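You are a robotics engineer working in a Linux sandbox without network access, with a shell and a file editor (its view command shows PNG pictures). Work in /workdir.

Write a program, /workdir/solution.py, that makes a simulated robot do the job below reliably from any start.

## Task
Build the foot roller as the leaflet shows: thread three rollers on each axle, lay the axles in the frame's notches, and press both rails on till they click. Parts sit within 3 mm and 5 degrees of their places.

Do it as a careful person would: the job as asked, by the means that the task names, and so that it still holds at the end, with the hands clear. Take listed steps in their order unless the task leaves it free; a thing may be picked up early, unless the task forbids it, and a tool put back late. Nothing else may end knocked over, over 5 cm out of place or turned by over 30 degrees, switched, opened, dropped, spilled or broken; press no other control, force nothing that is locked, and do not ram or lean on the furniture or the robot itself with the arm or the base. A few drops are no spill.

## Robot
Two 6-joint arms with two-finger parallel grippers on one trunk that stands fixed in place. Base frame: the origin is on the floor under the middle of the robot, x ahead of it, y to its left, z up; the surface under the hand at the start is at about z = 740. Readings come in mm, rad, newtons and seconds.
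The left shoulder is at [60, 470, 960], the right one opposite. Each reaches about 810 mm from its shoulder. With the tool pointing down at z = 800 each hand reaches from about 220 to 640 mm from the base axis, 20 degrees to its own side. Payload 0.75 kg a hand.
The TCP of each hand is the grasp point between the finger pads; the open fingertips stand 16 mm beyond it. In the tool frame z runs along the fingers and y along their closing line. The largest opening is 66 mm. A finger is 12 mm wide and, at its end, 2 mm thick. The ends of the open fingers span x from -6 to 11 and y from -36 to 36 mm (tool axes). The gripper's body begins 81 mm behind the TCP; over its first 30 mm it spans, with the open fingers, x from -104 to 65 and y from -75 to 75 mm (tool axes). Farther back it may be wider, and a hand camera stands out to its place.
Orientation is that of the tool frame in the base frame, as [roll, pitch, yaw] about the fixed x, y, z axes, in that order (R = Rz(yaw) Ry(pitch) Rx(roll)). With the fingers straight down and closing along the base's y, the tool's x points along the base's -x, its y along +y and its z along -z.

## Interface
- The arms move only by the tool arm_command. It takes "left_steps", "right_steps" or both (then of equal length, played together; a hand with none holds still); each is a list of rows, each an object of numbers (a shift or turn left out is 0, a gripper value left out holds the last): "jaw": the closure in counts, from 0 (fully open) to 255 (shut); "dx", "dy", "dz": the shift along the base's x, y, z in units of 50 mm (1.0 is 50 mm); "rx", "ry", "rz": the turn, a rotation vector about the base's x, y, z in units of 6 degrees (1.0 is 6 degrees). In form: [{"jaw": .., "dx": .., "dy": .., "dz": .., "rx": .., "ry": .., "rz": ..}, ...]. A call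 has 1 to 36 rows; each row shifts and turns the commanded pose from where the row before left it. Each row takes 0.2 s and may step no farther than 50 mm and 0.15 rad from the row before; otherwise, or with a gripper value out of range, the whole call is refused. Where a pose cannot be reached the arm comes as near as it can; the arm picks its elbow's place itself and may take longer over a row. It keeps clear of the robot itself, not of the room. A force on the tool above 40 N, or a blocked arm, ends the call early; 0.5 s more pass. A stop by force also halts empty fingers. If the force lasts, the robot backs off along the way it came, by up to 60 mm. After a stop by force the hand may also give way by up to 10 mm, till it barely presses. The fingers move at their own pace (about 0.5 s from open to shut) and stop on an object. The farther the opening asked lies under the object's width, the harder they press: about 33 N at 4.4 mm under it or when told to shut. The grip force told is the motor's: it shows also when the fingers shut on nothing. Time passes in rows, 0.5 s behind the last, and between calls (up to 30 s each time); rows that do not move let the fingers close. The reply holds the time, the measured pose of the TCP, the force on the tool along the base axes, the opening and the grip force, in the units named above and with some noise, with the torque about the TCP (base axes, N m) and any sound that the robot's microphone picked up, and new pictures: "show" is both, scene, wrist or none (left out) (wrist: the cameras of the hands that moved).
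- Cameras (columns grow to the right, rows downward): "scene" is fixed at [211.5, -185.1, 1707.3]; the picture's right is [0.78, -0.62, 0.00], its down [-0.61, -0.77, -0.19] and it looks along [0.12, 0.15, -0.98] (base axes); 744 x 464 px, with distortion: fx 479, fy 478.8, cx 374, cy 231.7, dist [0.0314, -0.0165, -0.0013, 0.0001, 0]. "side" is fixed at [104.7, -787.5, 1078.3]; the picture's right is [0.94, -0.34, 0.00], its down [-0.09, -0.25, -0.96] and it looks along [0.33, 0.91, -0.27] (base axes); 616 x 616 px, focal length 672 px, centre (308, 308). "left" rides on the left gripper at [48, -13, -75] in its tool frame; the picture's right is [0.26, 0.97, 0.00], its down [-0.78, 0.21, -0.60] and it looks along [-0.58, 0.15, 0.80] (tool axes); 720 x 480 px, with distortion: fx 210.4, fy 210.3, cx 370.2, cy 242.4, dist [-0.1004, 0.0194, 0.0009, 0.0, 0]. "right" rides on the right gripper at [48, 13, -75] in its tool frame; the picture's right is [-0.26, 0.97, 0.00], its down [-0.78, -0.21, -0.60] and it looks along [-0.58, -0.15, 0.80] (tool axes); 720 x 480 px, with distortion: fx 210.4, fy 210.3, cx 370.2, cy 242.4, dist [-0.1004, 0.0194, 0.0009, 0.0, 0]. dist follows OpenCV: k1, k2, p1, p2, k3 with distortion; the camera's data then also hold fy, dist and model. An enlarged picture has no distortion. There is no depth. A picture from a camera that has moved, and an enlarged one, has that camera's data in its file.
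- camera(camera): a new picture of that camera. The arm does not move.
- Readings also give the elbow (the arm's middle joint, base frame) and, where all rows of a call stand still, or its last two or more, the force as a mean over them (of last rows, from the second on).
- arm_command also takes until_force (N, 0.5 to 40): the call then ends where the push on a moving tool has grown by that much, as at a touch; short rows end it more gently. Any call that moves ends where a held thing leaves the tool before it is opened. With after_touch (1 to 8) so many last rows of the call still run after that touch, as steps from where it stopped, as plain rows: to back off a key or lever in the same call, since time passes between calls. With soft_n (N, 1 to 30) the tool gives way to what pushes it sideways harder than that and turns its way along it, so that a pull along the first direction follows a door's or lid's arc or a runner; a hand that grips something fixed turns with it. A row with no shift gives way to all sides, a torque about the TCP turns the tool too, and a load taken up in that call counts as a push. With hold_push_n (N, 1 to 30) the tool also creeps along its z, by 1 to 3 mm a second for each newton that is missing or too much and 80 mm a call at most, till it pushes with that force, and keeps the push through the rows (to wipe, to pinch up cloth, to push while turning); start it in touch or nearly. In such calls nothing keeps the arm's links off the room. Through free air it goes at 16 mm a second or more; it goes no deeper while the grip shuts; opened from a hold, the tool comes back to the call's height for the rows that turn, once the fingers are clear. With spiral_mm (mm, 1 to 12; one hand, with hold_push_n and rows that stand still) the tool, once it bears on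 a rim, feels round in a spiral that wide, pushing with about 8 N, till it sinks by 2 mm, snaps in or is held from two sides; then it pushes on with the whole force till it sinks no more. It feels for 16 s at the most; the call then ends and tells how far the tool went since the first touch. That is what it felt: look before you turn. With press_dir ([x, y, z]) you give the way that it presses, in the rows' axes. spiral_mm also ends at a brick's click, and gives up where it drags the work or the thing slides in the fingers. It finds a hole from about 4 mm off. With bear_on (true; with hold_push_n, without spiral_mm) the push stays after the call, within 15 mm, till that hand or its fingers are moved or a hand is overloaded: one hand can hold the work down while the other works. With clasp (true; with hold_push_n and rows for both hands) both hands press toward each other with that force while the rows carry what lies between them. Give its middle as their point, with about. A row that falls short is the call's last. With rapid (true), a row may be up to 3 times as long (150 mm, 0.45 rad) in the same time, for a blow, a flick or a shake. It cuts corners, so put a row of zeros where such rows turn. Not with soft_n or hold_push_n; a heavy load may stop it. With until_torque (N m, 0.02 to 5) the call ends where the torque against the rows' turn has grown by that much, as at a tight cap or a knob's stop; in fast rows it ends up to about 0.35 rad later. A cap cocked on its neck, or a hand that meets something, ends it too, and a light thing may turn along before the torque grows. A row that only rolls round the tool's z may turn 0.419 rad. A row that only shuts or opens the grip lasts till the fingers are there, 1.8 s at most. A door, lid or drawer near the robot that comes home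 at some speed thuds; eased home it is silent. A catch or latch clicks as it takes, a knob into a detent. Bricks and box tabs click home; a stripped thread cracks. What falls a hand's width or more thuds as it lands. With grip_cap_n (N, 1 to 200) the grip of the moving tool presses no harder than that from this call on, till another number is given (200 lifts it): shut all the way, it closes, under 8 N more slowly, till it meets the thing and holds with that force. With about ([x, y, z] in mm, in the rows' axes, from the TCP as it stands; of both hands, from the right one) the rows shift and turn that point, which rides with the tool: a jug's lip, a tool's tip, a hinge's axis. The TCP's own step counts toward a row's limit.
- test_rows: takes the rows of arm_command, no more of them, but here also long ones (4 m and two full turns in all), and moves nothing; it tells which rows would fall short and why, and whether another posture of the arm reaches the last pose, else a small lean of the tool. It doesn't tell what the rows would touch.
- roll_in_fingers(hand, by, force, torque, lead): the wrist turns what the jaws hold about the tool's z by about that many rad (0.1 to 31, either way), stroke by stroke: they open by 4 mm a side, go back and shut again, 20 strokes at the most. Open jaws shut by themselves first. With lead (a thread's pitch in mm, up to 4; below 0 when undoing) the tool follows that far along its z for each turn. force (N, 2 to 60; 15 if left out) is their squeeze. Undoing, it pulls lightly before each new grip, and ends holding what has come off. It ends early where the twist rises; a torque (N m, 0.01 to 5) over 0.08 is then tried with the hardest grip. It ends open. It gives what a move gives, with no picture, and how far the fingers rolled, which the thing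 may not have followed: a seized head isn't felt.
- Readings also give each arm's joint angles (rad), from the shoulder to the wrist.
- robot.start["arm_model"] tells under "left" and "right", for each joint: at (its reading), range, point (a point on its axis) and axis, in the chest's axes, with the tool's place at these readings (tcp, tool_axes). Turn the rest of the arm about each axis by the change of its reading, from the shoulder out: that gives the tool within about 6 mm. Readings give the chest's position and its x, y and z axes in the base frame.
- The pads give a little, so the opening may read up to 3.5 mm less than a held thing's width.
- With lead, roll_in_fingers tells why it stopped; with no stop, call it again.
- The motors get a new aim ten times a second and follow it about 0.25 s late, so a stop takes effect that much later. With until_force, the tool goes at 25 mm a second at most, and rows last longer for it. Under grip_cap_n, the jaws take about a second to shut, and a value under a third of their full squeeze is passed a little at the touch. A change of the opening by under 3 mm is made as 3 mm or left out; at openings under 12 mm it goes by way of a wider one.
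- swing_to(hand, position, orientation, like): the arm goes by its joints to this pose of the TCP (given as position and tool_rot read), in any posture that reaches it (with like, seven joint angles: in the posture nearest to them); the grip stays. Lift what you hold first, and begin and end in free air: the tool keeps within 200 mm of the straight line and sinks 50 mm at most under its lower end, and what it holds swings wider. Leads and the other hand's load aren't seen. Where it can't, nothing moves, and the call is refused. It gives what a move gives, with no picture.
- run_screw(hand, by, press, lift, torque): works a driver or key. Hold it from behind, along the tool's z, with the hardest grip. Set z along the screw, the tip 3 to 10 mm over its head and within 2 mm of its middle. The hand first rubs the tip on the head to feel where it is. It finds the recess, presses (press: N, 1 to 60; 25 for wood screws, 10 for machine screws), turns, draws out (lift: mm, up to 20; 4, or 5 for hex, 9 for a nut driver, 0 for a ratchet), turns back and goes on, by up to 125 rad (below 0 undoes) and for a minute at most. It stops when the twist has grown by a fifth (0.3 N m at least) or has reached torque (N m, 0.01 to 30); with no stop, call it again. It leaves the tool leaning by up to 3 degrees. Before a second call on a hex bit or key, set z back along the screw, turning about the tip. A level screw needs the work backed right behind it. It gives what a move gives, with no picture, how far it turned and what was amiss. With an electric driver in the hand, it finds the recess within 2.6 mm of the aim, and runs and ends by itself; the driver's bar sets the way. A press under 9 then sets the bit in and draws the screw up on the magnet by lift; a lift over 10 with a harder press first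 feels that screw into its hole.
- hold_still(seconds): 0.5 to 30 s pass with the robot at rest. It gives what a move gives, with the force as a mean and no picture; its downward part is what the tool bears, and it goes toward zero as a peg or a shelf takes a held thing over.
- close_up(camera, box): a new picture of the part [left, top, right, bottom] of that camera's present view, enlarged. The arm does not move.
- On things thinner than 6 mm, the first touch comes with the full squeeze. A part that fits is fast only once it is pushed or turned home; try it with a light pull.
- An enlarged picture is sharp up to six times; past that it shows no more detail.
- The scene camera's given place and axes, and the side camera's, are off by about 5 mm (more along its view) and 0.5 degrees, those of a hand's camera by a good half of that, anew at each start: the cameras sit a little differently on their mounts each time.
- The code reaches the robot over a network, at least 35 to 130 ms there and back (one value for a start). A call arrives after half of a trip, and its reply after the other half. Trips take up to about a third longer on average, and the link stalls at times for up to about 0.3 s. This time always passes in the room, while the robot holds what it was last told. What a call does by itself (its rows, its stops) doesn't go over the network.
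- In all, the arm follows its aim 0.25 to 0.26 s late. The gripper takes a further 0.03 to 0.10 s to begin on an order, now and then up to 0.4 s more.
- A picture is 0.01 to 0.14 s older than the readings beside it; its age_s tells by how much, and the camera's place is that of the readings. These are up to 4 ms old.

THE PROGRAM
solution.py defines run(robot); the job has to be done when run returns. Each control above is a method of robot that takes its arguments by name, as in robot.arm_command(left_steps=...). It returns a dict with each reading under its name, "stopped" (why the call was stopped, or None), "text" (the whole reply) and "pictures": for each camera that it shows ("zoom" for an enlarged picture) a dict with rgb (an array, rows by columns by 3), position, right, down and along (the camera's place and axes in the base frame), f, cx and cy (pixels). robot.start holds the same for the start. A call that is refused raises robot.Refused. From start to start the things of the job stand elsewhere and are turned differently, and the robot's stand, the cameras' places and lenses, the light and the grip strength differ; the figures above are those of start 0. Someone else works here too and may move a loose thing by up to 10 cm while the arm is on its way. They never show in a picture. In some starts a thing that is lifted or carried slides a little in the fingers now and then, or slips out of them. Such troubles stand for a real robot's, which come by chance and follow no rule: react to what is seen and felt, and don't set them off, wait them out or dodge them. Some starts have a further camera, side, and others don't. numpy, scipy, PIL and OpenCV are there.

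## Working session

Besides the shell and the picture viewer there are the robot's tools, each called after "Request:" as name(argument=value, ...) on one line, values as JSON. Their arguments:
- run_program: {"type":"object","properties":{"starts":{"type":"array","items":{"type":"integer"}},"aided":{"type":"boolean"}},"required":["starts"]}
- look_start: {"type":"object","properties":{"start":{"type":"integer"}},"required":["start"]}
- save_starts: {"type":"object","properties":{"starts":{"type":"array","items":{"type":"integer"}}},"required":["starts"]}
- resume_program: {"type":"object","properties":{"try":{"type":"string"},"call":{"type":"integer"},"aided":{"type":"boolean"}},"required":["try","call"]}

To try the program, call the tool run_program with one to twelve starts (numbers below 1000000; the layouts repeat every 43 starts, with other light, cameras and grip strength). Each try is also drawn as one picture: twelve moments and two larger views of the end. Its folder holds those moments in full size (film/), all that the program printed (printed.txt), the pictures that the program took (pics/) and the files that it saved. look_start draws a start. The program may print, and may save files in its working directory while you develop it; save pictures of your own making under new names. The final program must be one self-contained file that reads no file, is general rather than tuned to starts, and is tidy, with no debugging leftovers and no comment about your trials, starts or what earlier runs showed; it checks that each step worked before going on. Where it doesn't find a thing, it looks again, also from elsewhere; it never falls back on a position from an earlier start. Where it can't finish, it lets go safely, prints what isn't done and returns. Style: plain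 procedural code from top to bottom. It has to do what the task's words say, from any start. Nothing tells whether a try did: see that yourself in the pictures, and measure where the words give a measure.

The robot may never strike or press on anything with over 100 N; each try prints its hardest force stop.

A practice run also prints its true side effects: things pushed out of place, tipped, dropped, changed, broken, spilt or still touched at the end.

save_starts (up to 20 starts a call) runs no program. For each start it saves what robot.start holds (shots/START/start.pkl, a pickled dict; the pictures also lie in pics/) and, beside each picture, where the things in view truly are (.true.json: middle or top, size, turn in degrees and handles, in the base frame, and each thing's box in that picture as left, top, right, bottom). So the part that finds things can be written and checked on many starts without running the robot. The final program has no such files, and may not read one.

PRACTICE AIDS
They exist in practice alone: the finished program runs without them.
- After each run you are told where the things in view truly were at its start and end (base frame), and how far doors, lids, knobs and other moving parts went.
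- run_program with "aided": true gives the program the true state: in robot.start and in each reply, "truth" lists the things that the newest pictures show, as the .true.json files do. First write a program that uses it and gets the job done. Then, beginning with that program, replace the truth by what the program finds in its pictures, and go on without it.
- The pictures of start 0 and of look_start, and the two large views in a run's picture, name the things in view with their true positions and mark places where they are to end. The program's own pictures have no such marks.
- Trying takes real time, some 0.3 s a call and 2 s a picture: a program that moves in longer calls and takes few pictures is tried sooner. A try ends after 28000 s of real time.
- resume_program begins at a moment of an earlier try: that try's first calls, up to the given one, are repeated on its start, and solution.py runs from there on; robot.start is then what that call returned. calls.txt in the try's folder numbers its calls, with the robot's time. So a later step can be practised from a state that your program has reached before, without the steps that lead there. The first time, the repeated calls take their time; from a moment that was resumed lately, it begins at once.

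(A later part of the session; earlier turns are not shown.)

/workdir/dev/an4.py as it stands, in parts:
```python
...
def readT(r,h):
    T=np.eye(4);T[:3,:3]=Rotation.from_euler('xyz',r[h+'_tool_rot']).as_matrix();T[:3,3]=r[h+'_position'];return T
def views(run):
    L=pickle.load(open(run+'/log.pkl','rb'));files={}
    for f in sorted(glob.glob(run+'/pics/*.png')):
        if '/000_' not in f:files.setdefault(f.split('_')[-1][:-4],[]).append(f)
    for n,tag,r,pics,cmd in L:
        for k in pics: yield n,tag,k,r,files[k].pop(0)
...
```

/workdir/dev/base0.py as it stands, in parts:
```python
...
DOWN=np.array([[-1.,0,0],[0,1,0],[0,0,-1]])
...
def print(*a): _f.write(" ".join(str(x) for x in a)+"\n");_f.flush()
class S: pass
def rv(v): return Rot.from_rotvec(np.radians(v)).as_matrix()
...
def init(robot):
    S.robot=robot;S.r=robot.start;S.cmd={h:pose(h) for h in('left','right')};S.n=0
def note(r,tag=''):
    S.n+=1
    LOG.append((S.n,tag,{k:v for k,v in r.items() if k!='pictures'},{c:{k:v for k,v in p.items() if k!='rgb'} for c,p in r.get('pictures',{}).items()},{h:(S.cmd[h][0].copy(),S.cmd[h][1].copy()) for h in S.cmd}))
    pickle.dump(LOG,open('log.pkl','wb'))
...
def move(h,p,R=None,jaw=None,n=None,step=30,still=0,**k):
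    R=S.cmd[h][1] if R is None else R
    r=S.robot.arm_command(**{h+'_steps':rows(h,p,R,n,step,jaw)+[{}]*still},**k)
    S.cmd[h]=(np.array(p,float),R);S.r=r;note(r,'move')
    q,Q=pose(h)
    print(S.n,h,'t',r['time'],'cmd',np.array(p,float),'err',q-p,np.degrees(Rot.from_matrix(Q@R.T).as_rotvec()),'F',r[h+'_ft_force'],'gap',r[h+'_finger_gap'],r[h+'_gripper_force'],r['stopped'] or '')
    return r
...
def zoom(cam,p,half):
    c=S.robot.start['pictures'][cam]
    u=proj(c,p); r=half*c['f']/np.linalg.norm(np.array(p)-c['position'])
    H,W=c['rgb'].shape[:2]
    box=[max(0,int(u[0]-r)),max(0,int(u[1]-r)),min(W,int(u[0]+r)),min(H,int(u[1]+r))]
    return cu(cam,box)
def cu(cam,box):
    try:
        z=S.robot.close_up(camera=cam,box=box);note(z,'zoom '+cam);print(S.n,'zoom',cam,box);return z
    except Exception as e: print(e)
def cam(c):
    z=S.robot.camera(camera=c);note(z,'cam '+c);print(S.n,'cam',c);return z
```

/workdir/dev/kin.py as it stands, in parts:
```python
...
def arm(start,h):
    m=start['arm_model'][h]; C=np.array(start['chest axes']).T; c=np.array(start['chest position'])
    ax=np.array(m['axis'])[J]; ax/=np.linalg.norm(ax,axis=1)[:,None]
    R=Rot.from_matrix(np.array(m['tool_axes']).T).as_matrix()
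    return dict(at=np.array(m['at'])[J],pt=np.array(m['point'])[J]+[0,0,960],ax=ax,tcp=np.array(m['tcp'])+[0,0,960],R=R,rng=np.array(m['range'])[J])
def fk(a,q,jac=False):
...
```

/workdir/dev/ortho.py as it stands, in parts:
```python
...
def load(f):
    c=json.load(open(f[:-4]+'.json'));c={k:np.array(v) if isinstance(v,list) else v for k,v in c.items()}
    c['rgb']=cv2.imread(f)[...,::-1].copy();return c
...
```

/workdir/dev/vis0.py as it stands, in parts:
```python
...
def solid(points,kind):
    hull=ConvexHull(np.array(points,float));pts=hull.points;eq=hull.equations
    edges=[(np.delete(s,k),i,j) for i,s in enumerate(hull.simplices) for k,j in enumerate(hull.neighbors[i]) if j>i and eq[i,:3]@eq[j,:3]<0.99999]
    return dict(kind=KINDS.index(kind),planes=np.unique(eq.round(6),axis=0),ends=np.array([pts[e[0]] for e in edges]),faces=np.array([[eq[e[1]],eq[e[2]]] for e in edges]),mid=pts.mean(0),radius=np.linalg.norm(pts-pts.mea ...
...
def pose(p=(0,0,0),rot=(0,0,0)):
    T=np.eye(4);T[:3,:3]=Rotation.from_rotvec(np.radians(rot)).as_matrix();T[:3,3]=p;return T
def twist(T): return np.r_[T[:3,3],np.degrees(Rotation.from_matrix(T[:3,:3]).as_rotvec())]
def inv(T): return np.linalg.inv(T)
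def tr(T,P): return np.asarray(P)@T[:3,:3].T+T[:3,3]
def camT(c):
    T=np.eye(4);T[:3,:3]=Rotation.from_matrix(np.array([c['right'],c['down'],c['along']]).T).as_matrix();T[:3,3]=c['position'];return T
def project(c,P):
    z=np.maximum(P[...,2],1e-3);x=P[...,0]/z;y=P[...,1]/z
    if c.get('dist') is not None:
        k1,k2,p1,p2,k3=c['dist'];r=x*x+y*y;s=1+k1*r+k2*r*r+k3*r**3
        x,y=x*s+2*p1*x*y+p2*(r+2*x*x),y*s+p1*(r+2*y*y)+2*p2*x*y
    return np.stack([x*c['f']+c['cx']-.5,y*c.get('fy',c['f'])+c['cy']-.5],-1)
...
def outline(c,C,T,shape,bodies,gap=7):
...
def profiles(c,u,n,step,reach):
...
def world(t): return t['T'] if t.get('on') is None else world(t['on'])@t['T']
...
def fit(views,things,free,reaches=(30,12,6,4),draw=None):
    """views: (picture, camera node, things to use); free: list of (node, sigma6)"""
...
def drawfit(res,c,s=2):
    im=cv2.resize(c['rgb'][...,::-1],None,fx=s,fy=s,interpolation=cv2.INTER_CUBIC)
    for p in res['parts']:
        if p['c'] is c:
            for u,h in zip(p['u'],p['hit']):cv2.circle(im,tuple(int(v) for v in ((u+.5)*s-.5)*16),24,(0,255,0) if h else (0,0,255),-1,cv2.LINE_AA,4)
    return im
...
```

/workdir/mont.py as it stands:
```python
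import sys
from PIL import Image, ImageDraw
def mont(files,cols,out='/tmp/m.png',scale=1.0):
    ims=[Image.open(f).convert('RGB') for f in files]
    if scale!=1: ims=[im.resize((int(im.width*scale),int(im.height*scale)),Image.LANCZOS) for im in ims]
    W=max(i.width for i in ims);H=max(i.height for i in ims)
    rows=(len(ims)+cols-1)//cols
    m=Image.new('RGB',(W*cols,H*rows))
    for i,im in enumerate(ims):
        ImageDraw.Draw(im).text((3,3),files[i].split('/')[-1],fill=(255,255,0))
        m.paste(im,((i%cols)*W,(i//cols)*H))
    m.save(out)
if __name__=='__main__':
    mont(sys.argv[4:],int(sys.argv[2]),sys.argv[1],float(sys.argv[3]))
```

```bash
cd /workdir; cat > dev/an5.py <<'E'
import sys,pickle;sys.path.insert(0,'dev')
from kin import *
from vis0 import *
from an4 import readT
D=pickle.load(open('/tmp/errs2.pkl','rb'))
def design(a,q,mode):
    p,R,Jm,pts,axs=fk(a,q,True);Jm=Jm.copy();Jm[3:]*=180/np.pi
    # gravity torques with rough masses
    m=[(0.8,(pts[1]+pts[2])/2,2),(1.0,(pts[2]+pts[4])/2,3),(0.9,pts[4]+.45*(p-pts[4]),6)]
    tau=np.array([sum(np.cross(c-pts[j],[0,0,-9.8*w])@axs[j] for w,c,k in m if j<k) for j in range(6)])/1000
    mount=np.zeros((6,3));mount[:3]=R
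    cols=[Jm*.04,mount*3];
    if 'g' in mode: cols.append(Jm[:,[1,2,3,4]]*tau[[1,2,3,4]]*[.004,.008,.02,.02])
    if 'b' in mode: cols.append(np.vstack([np.eye(3)*4,np.zeros((3,3))]))
    if 'r' in mode:
        X=np.zeros((6,3));X[3:]=R*1.5;cols.append(X)
    if 's' in mode: cols.append(Jm*(q-a['at'])*.01)
    return np.hstack(cols)
for s in(1,3,7):
  st=pickle.load(open(f'shots/{s}/start.pkl','rb'))
  for h in('left','right'):
    a=arm(st,h);rows=[d for d in D if d[0]==s and d[1]==h];Y=[];Q=[]
    for _,_,n,r,T in rows:
        R=readT(r,h);E=twist(inv(R)@T);Y.append(np.r_[R[:3,:3]@E[:3],R[:3,:3]@E[3:]]);Q.append(np.array(r[h+'_joint angles'])[J])
    Y=np.array(Y);w=np.array([1,1,1,3,3,3])/.7
    print(s,h,'mean',Y.mean(0),'sd',Y.std(0))
    for mode in('','g','b','gb','r','gbr','gbrs'):
        X=np.array([design(a,q,mode) for q in Q]);loo=[]
        def solve(m):
            A=(X[m]*w[:,None]).reshape(-1,X.shape[2]);return np.linalg.solve(A.T@A+np.eye(A.shape[1]),A.T@(Y[m]*w).ravel())
        for i in range(len(Y)):loo.append(Y[i]-X[i]@solve(np.arange(len(Y))!=i))
        x=solve(np.arange(len(Y))>=0)
        print('   %5s loo'%mode,np.sqrt((np.array(loo)**2).mean(0)),'offs deg',np.degrees(x[:6]*.04),'mount',x[6:9]*3, x[9:] if mode=='gb' else '')
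E
python3 dev/an5.py
```

```text
1 left mean [-3.29 -8.71 -0.79  1.59 -2.74 -1.97] sd [3.05 4.52 2.02 0.66 0.5  0.58]
         loo [0.51 0.76 0.35 0.2  0.18 0.17] offs deg [ 1.99  0.1  -0.28 -3.89 -0.7   1.99] mount [ 2.89 -1.24  1.47] 
       g loo [0.53 0.77 0.41 0.2  0.17 0.14] offs deg [ 2.    0.16 -0.49 -3.9  -0.71  2.  ] mount [ 2.78 -1.24  1.71] 
       b loo [0.49 0.52 0.37 0.11 0.11 0.1 ] offs deg [ 1.43  0.31 -0.74 -3.87 -0.5   1.45] mount [ 2.64 -1.24  0.54] 
      gb loo [0.56 0.53 0.41 0.13 0.1  0.08] offs deg [ 1.45  0.63 -1.01 -3.88 -0.54  1.47] mount [ 2.57 -1.23  0.93] [-0.13  0.12  0.34  0.23 -1.17 -0.48 -0.18]
       r loo [0.51 0.77 0.38 0.19 0.16 0.16] offs deg [ 1.96  0.09 -0.24 -3.8  -0.75  1.35] mount [ 2.82 -1.26  1.38] 
     gbr loo [0.58 0.55 0.43 0.14 0.1  0.08] offs deg [ 1.49  0.64 -1.   -3.85 -0.58  1.05] mount [ 2.55 -1.23  1.02] 
    gbrs loo [0.59 0.54 0.43 0.14 0.09 0.09] offs deg [ 1.46  0.62 -0.69 -3.85 -0.52  1.02] mount [ 2.53 -1.24  0.95] 
1 right mean [ 2.73 -4.13 -1.29  1.02  0.98 -3.38] sd [2.   2.17 0.87 0.36 0.35 0.24]
         loo [1.1  0.73 0.55 0.25 0.24 0.17] offs deg [-0.63 -0.29  0.04  0.98  0.43  2.31] mount [-1.4  -2.33  3.11] 
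       g loo [1.07 0.74 0.57 0.26 0.25 0.16] offs deg [-0.63 -0.34  0.1   0.98  0.38  2.31] mount [-1.43 -2.31  3.33] 
       b loo [0.53 0.67 0.5  0.24 0.26 0.12] offs deg [-0.5   0.23 -0.86  1.02  0.74  2.4 ] mount [-1.63 -2.14  1.78] 
      gb loo [0.5  0.68 0.43 0.25 0.26 0.13] offs deg [-0.49  0.78 -0.88  1.01  0.75  2.42] mount [-1.67 -2.14  1.92] [-0.22 -0.12 -0.15 -0.01 -0.74 -1.   -0.32]
       r loo [1.1  0.79 0.56 0.23 0.16 0.14] offs deg [-0.65 -0.25  0.05  1.09  0.39  1.55] mount [-1.53 -2.31  2.85] 
     gbr loo [0.44 0.61 0.43 0.22 0.16 0.08] offs deg [-0.2   0.38 -0.34  1.16  0.66  1.81] mount [-1.64 -2.11  2.65] 
    gbrs loo [0.46 0.61 0.44 0.21 0.15 0.07] offs deg [-0.23  0.33 -0.13  1.16  0.85  1.77] mount [-1.67 -2.09  2.54] 
3 left mean [ -3.78 -12.43  -1.93  -0.21  -3.99  -3.72] sd [4.2  4.06 2.48 0.59 0.97 0.95]
         loo [0.68 1.04 0.31 0.3  0.33 0.27] offs deg [ 2.42 -0.33  0.88 -3.73 -3.31  0.68] mount [-1.25 -0.06  1.98] 
       g loo [0.61 1.09 0.41 0.34 0.31 0.24] offs deg [ 2.43 -0.36  0.91 -3.76 -3.27  0.69] mount [-1.37 -0.05  2.32] 
       b loo [0.3  0.48 0.31 0.08 0.14 0.14] offs deg [ 1.28  0.06  0.15 -3.68 -3.1  -0.44] mount [-1.64 -0.12  1.27] 
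      gb loo [0.33 0.51 0.32 0.1  0.11 0.13] offs deg [ 1.32  0.38  0.08 -3.71 -3.08 -0.4 ] mount [-1.73 -0.1   1.62] [-0.13 -0.03  0.51  0.03 -2.35 -0.72 -0.16]
       r loo [0.63 1.06 0.31 0.28 0.35 0.23] offs deg [ 2.38 -0.39  0.97 -3.59 -3.42  0.4 ] mount [-1.36 -0.11  2.01] 
     gbr loo [0.34 0.53 0.32 0.1  0.13 0.13] offs deg [ 1.38  0.38  0.08 -3.68 -3.11 -0.26] mount [-1.75 -0.11  1.7 ] 
    gbrs loo [0.35 0.53 0.33 0.11 0.14 0.11] offs deg [ 1.37  0.41  0.23 -3.69 -3.14 -0.27] mount [-1.75 -0.1   1.63] 
3 right mean [ 1.75 -6.98  1.68 -2.47  0.89  1.8 ] sd [3.43 2.57 2.13 0.56 1.13 0.86]
         loo [1.04 1.16 0.86 0.44 0.39 0.25] offs deg [-0.3   1.1  -1.29 -1.83  2.83 -0.9 ] mount [ 0.54 -1.18 -4.31] 
       g loo [1.   1.23 0.52 0.46 0.4  0.25] offs deg [-0.29  1.62 -1.37 -1.84  2.78 -0.88] mount [ 0.38 -1.17 -4.17] 
       b loo [0.63 0.44 0.57 0.22 0.19 0.15] offs deg [ 0.86  0.26 -0.26 -1.88  2.68  0.22] mount [ 1.44 -0.77 -2.58] 
      gb loo [0.59 0.44 0.41 0.19 0.18 0.12] offs deg [ 0.95  0.65  0.15 -1.9   2.72  0.31] mount [ 1.33 -0.86 -1.9 ] [-0.3  -0.31  0.97 -0.05  2.25 -0.91  0.52]
       r loo [0.91 1.11 0.85 0.34 0.31 0.13] offs deg [-0.29  1.12 -1.34 -2.03  2.92 -0.52] mount [ 0.76 -1.1  -4.25] 
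     gbr loo [0.51 0.39 0.41 0.17 0.18 0.12] offs deg [ 0.77  0.86 -0.07 -1.96  2.72  0.14] mount [ 1.3  -0.87 -2.17] 
    gbrs loo [0.54 0.34 0.43 0.17 0.18 0.1 ] offs deg [ 0.74  0.67 -0.14 -1.96  2.98  0.1 ] mount [ 1.28 -0.81 -2.18] 
7 left mean [-1.16 -2.09  2.49 -3.75 -0.5   6.01] sd [2.02 2.02 1.68 1.17 0.79 0.46]
         loo [1.15 1.45 1.01 0.21 0.12 0.32] offs deg [-0.29 -1.7   2.18  2.1  -3.1   5.03] mount [-0.94  1.14  1.9 ] 
       g loo [1.06 1.3  1.23 0.24 0.18 0.28] offs deg [-0.29 -2.33  0.98  2.15 -3.13  4.99] mount [-1.03  1.22  1.95] 
       b loo [0.9  0.94 0.62 0.21 0.15 0.26] offs deg [-0.24 -0.04 -0.02  2.12 -2.61  5.06] mount [-1.3   1.38  0.17] 
      gb loo [1.   1.01 0.91 0.22 0.18 0.25] offs deg [-0.26 -0.2  -0.55  2.13 -2.69  5.03] mount [-1.37  1.38  0.29] [-0.02  0.47  0.49  0.22 -1.6   1.05  0.19]
       r loo [1.14 1.45 0.99 0.2  0.11 0.31] offs deg [-0.28 -1.6   2.08  2.08 -2.99  3.53] mount [-0.98  1.11  1.46] 
     gbr loo [0.99 0.98 0.94 0.2  0.14 0.26] offs deg [-0.42 -0.09 -0.62  2.1  -2.71  3.43] mount [-1.36  1.34  0.62] 
    gbrs loo [1.01 1.01 0.92 0.19 0.12 0.21] offs deg [-0.5   0.2   0.16  2.1  -2.7   3.38] mount [-1.4   1.38  0.07] 
7 right mean [-1.74  0.94  3.08  3.21  0.11 -3.69] sd [2.72 2.18 1.24 0.67 0.65 0.42]
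         loo [1.08 1.49 0.65 0.3  0.29 0.31] offs deg [-0.38 -1.21  1.6   1.98 -2.52  2.56] mount [ 1.57 -0.81  0.17] 
       g loo [1.04 1.45 0.66 0.28 0.32 0.25] offs deg [-0.37 -1.63  1.19  2.   -2.49  2.55] mount [ 1.41 -0.84  0.64] 
       b loo [0.82 0.93 0.67 0.31 0.27 0.2 ] offs deg [-0.7   0.29 -0.49  2.08 -2.01  2.2 ] mount [ 1.11 -0.75 -1.57] 
      gb loo [0.88 0.92 0.61 0.28 0.28 0.19] offs deg [-0.7   0.81 -0.96  2.08 -2.05  2.2 ] mount [ 0.94 -0.79 -1.13] [-0.25  0.25  0.94  0.07 -2.06 -0.83  0.28]
       r loo [1.08 1.5  0.65 0.32 0.31 0.32] offs deg [-0.38 -1.21  1.59  1.98 -2.51  1.79] mount [ 1.57 -0.81  0.15] 
     gbr loo [0.87 0.9  0.6  0.28 0.3  0.19] offs deg [-0.78  0.75 -1.1   2.02 -1.95  1.52] mount [ 0.97 -0.81 -1.67] 
    gbrs loo [0.96 0.8  0.58 0.26 0.3  0.13] offs deg [-0.73 -0.48 -0.79  2.01 -1.86  1.44] mount [ 0.92 -0.74 -1.12] 
```

```bash
cd /workdir; cat dev/base0.py dev/kin.py > solution.py; cat >> solution.py <<'E'
def run(robot):
    init(robot)
    move('left',[300,100,850],DOWN);move('right',[300,-100,850],DOWN)
    for j in (0,50,100,150,200,225,255):
        r=robot.arm_command(left_steps=[{'jaw':j},{},{}],right_steps=[{'jaw':j},{},{}],show='wrist');S.r=r;note(r,'move')
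        print(j,r['left_finger_gap'],r['right_finger_gap'],r['left_gripper_force'])
    move('right',[300,-300,950],DOWN)
    cam('left');cu('left',[280,140,460,260])
    c=robot.start['pictures']['side'];yaw=np.degrees(np.arctan2(*(np.array([300,100])-c['position'][:2])[::-1]))
    print(yaw,c['position'])
    for d in (0,90):
        a=(yaw+d+90)%180-90
        move('left',[300,100,1000],rv([0,0,a])@DOWN,jaw=100)
        zoom('side',[300,100,1060],110)
E
```

```text
(no output)
```

Request:
run_program(starts=[0], aided=true)

```text
start 0: the program ran to its end; ended at 23 s after 16 calls; force stops 0; side effects: none; picture: runs/008_start0/film.png
truly, at the start (base frame, mm): roller frame middle [440.0, -75.0, 766.0], turned -93.0 degrees; roller axle middle [420.0, -231.0, 762.0], turned -90.0 degrees; ribbed roller middle [352.0, 225.0, 768.0], turned -90.0 degrees; knobbly roller middle [352.0, 155.0, 768.0], turned -90.0 degrees; ribbed roller middle [430.0, 225.0, 768.0], turned -90.0 degrees; roller axle middle [420.0, -271.0, 762.0], turned -90.0 degrees; knobbly roller middle [430.0, 155.0, 768.0], turned -90.0 degrees; smooth roller middle [508.0, 225.0, 768.0], turned -90.0 degrees; knobbly roller middle [430.0, 85.0, 768.0], turned -90.0 degrees; roller axle middle [420.0, -307.0, 762.0], turned -90.0 degrees; ribbed roller middle [508.0, 155.0, 768.0], turned -90.0 degrees; knobbly roller middle [508.0, 85.0, 768.0], turned -90.0 degrees; ribbed roller middle [352.0, 85.0, 768.0], turned -90.0 degrees; keeper rail middle [236.0, -214.0, 747.0], turned -84.0 degrees; keeper rail middle [303.0, -134.0, 747.0], turned 85.0 degrees; scrap tray middle [440.0, 380.0, 755.0], turned -88.0 degrees
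truly, at the end (base frame, mm): roller frame middle [440.0, -75.0, 766.0], turned -93.0 degrees; roller axle middle [420.0, -231.0, 762.0], turned -90.0 degrees; ribbed roller middle [352.0, 225.0, 768.0], turned -90.0 degrees; knobbly roller middle [352.0, 155.0, 768.0], turned -90.0 degrees; ribbed roller middle [430.0, 225.0, 768.0], turned -90.0 degrees; roller axle middle [420.0, -271.0, 762.0], turned -90.0 degrees; knobbly roller middle [430.0, 155.0, 768.0], turned -90.0 degrees; smooth roller middle [508.0, 225.0, 768.0], turned -90.0 degrees; knobbly roller middle [430.0, 85.0, 768.0], turned -90.0 degrees; roller axle middle [420.0, -307.0, 762.0], turned -90.0 degrees; ribbed roller middle [508.0, 155.0, 768.0], turned -90.0 degrees; knobbly roller middle [508.0, 85.0, 768.0], turned -90.0 degrees; ribbed roller middle [352.0, 85.0, 768.0], turned -90.0 degrees; keeper rail middle [236.0, -214.0, 747.0], turned -84.0 degrees; keeper rail middle [303.0, -134.0, 747.0], turned 85.0 degrees; star knob middle [335.0, -495.0, 750.0], turned 90.0 degrees
```

```bash
cd /workdir; R=$(ls -d runs/* | tail -1); cat $R/out.txt | grep -v left; ls $R/pics | grep zoom.png; python3 mont.py /tmp/m.png 3 0.9 $R/pics/*zoom.png
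```

```text
2 right t 4.3 cmd [ 300. -100.  850.] err [ 0.4 -2.7  3.6] [ 0.32 -0.23  0.02] F [1.1, 2.0, 4.3] gap 66.1 0.1 
0 66.1 66.1 0.0
50 52.9 52.9 0.1
100 40.0 40.0 0.1
150 26.9 26.9 0.0
200 14.0 14.0 0.0
225 8.1 8.1 0.0
255 0.0 0.0 26.2
10 right t 15.9 cmd [ 300. -300.  950.] err [-0.4  1.4 -0.3] [ 0.09  0.11 -0.21] F [7.7, 6.0, -0.8] gap 0.0 25.6 
77.58950259709721 [ 104.7 -787.5 1078.3]
14 zoom side [136, 55, 299, 218]
16 zoom side [136, 55, 299, 218]
014_zoom.png
017_zoom.png
019_zoom.png
```

View /tmp/m.png

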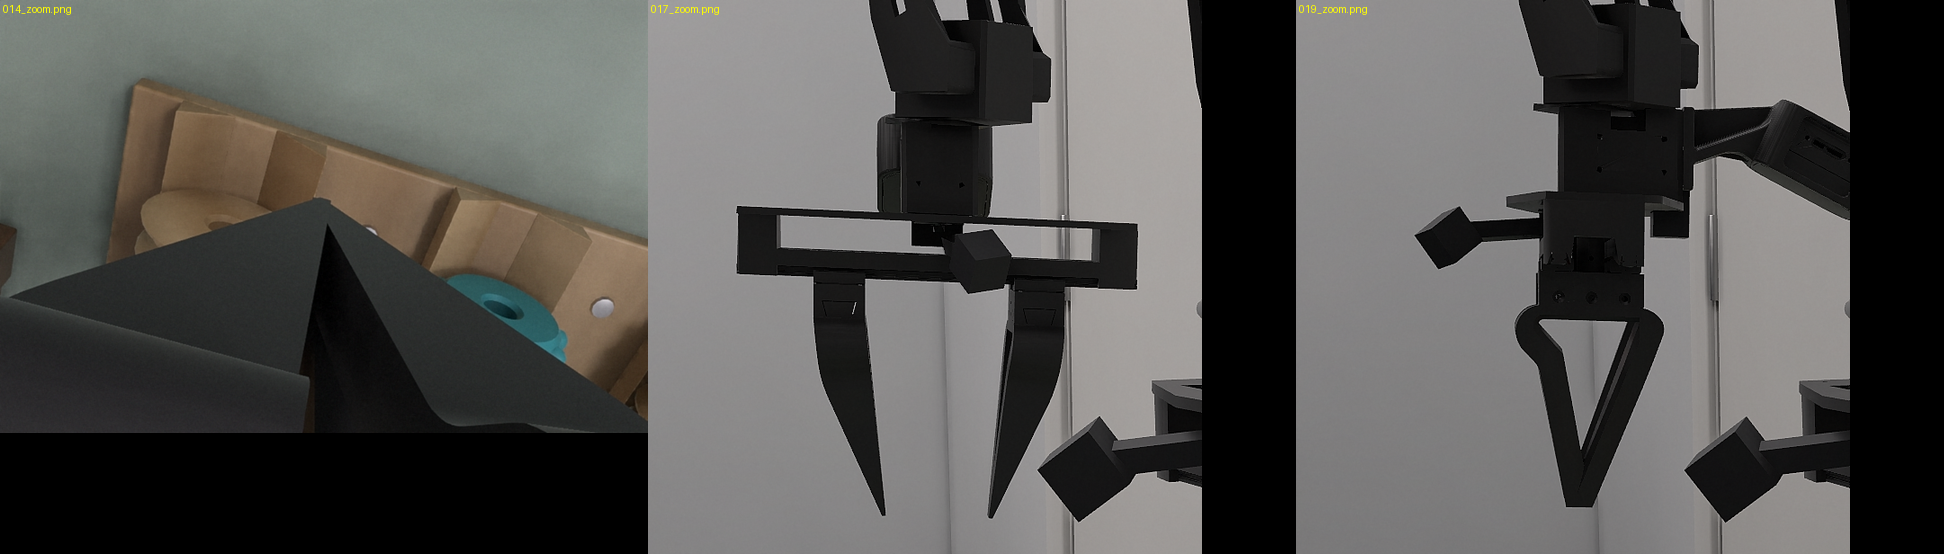

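```bash
cd /workdir; cat > dev/calfinger.py <<'E'
import sys,pickle,glob,time,json;sys.path.insert(0,'dev')
from vis0 import *
from an4 import *
from scipy.spatial import cKDTree
par=dict(zt=16,xa=-2,xb=8,yi=0,th=1.5,Xa=-22,Xb=18,Yi=4,Yo=22,Yo2=22)
def shapes(p,s):
    pts=[(x,y,p['zt']) for x in(p['xa'],p['xb']) for y in(p['yi'],p['yi']+p['th'])]+[(p['Xa'],p['Yi'],-34),(p['Xb'],p['Yi'],-34),(p['Xa'],p['Yo2'],-34),(p['Xb'],p['Yo'],-34)]
    return [solid([(x,s*y,z) for x,y,z in pts],'black'),solid([(x,s*y,z) for x,z in((-19,-25),(18,-27),(29,-45),(29,-56),(-31,-52),(-20,-80),(20,-80)) for y in(2.5 if z>-30 else 4,27 if z<-30 else 21)],'robot')]
V=[];mounts={}
for s in range(46):
    st=pickle.load(open(f'shots/{s}/start.pkl','rb'))
    for h in('left','right'):
        c=st['pictures'][h];R=readT(st,h);M=inv(R)@camT(c);m=mounts[s,h]=dict(T=M.copy(),M=M,on=None);V.append((c,m,st[h+'_finger_gap'],1))
for n,tag,h,r,f in views(glob.glob('runs/008*')[0]):
    if h in('left','right'):V.append((load(f),mounts[0,h],r[h+'_finger_gap'],8))
keys=list(par);K=len(keys);nodes=list(mounts.values());idx={id(n):K+6*i for i,n in enumerate(nodes)};NP=K+6*len(nodes)
def fingers(p,gap):return [dict(shape=shapes(p,k),T=pose((0,k*gap/2,0))) for k in(1,-1)]
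for c,m,gap,_ in V[:92]:
    F=fingers(par,gap);fit([(c,m,F)],F,[(m,[3]*3+[.3]*3)],(30,15,8))
for it,(reach,width) in enumerate([(12,5),(10,3),(8,2),(6,1.5),(5,1),(5,1),(5,.8)]):
    H=np.zeros((NP,NP));b=np.zeros(NP);tot=0;hits=0;sq=0;cache={}
    for c,node,gap,wt in V:
        if gap not in cache:cache[gap]=(fingers(par,gap),[fingers({**par,k:par[k]+.05},gap) for k in keys])
        F,FP=cache[gap];bodies=[(t['T'],t['shape']) for t in F];C=world(node);Ci=inv(C)
        for j,t in enumerate(F):
            P,N,step=outline(c,C,t['T'],t['shape'][:1],bodies,gap=4)
            if len(P)<3:continue
            Q=tr(Ci,P);u=project(c,Q);G=np.stack([(project(c,Q+.01*Ci[:3,k])-u)*100 for k in range(3)],-1)
            tg=np.einsum('nij,nj->ni',G,np.cross(N,P-C[:3,3]));n=tg[:,::-1]*[1,-1];n/=np.linalg.norm(n,axis=1)[:,None]
            g=np.einsum('ni,nij->nj',n,G);sg=np.sign((g*N).sum(1))[:,None];n*=sg;g*=sg
            Jm=np.zeros((len(P),NP));i=idx[id(node)];Jm[:,i:i+6]=-np.hstack([g@C[:3,:3],np.radians(np.cross(P-C[:3,3],g)@C[:3,:3])])
            P1,N1,_=outline(c,C,t['T'],t['shape'][:1],[(t['T'],t['shape'][:1])],gap=2);d1,i1=cKDTree(np.c_[P1,N1*30]).query(np.c_[P,N*30])
            for k in range(K):
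                sh=FP[k][j]['shape'][:1];P2,N2,_=outline(c,C,t['T'],sh,[(t['T'],sh)],gap=2)
                d,i=cKDTree(np.c_[P2,N2*30]).query(np.c_[P,N*30]);v=((P2[i]-P1[i1])*g).sum(1)/.05;Jm[:,k]=np.where((d<4)&(d1<4)&(np.abs(v)<1.6*np.linalg.norm(g,axis=1)),v,0)
            at,W=profiles(c,u,n,step,reach);r=at+.35;p=W*np.exp(-.5*(r/width)**2);T_=p.sum(1);e=(p*r).sum(1)/(T_+1e-9);w=T_/(T_+.15)
            H+=(Jm.T*w*wt)@Jm;b+=Jm.T@(w*e*wt);tot+=len(w);hits+=w.sum();sq+=(w*e*e).sum()
    pr=np.r_[np.full(K,2.),np.tile([1/9]*3+[11]*3,len(nodes))*2];off=np.r_[np.zeros(K),np.concatenate([twist(inv(n['M'])@n['T']) for n in nodes])]
    d=np.linalg.solve(H+np.diag(pr),b-pr*off)
    for k,key in enumerate(keys):par[key]+=d[k]
    for n in nodes:i=idx[id(n)];n['T']=n['T']@pose(d[i:i+3],d[i+3:i+6])
    print(it,'hit %.2f rms %.2f'%(hits/tot,np.sqrt(sq/hits)))
print({k:round(float(v),2) for k,v in par.items()})
E=np.array([np.r_[n['T'][:3,3]-n['M'][:3,3],twist(inv(n['M'])@n['T'])[3:]] for n in nodes]);print(E.mean(0),E.std(0),np.abs(E).max(0))
for k in[(s,h) for s in(1,3,7) for h in('left','right')]:print(k,mounts[k]['T'][:3,3]-mounts[k]['M'][:3,3])
print(np.array([mounts[s,'left']['M'][:3,3] for s in range(8)]),[round(V[2*s][0]['f']) for s in range(46)])
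ims=[]
for c,m,gap,_ in (V[2],V[-7]):
    F=fingers(par,gap);res=fit([(c,m,F)],F,[(m,[.01]*6)],(4,));ims.append(drawfit(res,c)[250:800,300:1150])
cv2.imwrite('/tmp/m.png',np.hstack(ims))
E
time python3 dev/calfinger.py
```

```text
Traceback (most recent call last):
  File "/workdir/dev/calfinger.py", line 15, in <module>
    if h in('left','right'):V.append((load(f),mounts[0,h],r[h+'_finger_gap'],8))
                                                          ~^^^^^^^^^^^^^^^^^
KeyError: 'left_finger_gap'

real	0m0.654s
user	0m0.748s
sys	0m0.081s
```

View /tmp/m.png

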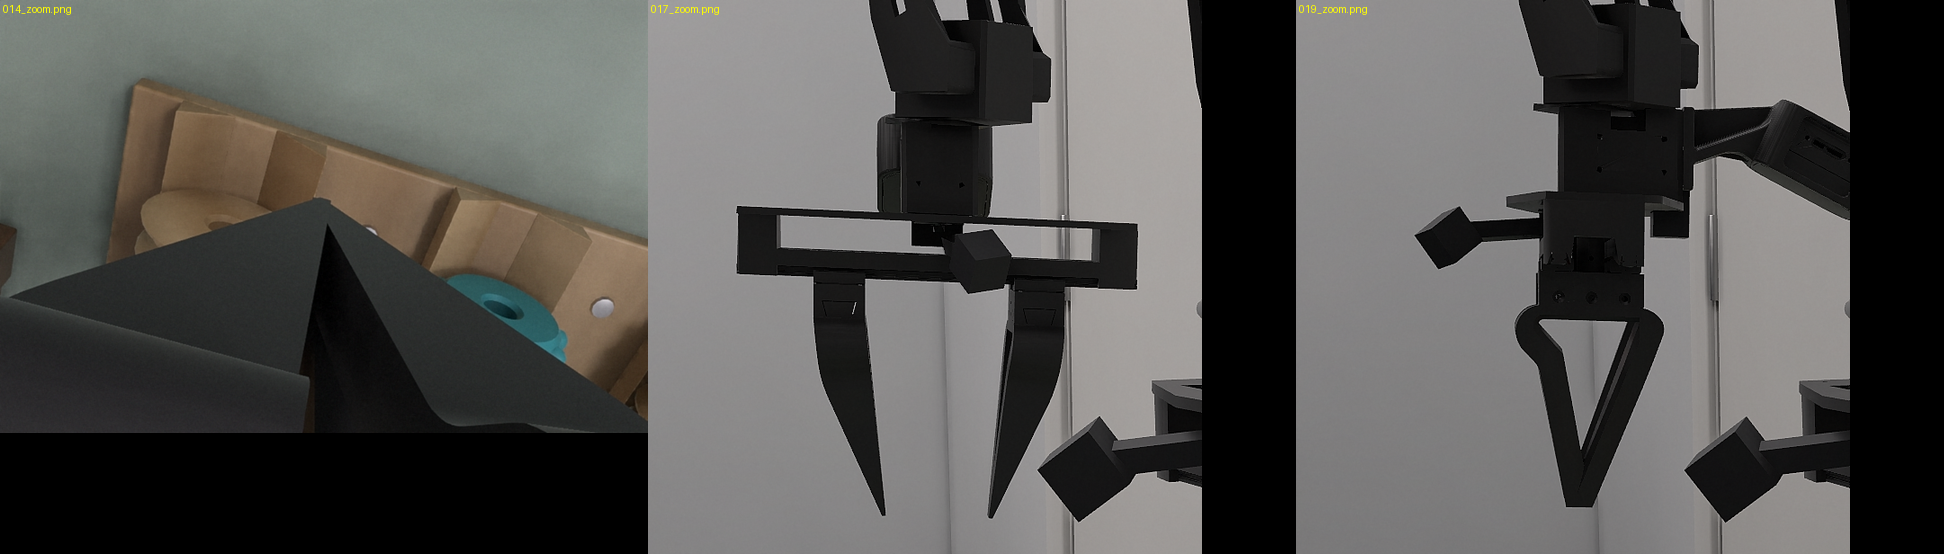

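```bash
cd /workdir; sed -i "s/if h in('left','right'):V.append((load(f),mounts/if h in('left','right') and tag=='move':V.append((load(f),mounts/" dev/calfinger.py; time python3 dev/calfinger.py
```

```text
0 hit 0.61 rms 2.30
1 hit 0.58 rms 1.27
2 hit 0.56 rms 0.83
3 hit 0.56 rms 0.53
4 hit 0.55 rms 0.34
5 hit 0.55 rms 0.30
6 hit 0.55 rms 0.27
{'zt': 15.83, 'xa': -0.81, 'xb': 9.1, 'yi': -0.06, 'th': 1.82, 'Xa': -18.34, 'Xb': 19.41, 'Yi': 4.72, 'Yo': 22.63, 'Yo2': 21.93}
[-0.    0.3   0.01 -0.    0.    0.05] [2.48 1.86 3.18 0.08 0.08 0.2 ] [7.51 4.73 7.92 0.25 0.47 0.87]
(1, 'left') [-0.25  0.99 -0.06]
(1, 'right') [-1.39 -3.05  0.97]
(3, 'left') [-0.81 -0.59  2.93]
(3, 'right') [ 1.91 -1.91 -3.07]
(7, 'left') [-0.89  1.18  0.5 ]
(7, 'right') [ 0.45 -0.43 -1.5 ]
[[ 48.73 -12.94 -74.79]
 [ 48.08 -12.48 -74.86]
 [ 48.1  -12.33 -74.83]
 [ 48.13 -12.36 -75.  ]
 [ 48.38 -12.78 -75.01]
 [ 47.86 -12.68 -75.21]
 [ 48.31 -12.93 -75.09]
 [ 48.6  -12.63 -74.93]] [210, 210, 210, 210, 210, 210, 210, 210, 210, 210, 210, 210, 210, 210, 210, 210, 210, 210, 210, 210, 210, 210, 210, 210, 210, 210, 210, 210, 210, 210, 210, 210, 210, 210, 210, 210, 210, 210, 210, 210, 210, 210, 210, 210, 210, 210]
real	0m15.280s
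user	0m26.473s
sys	0m0.755s
```

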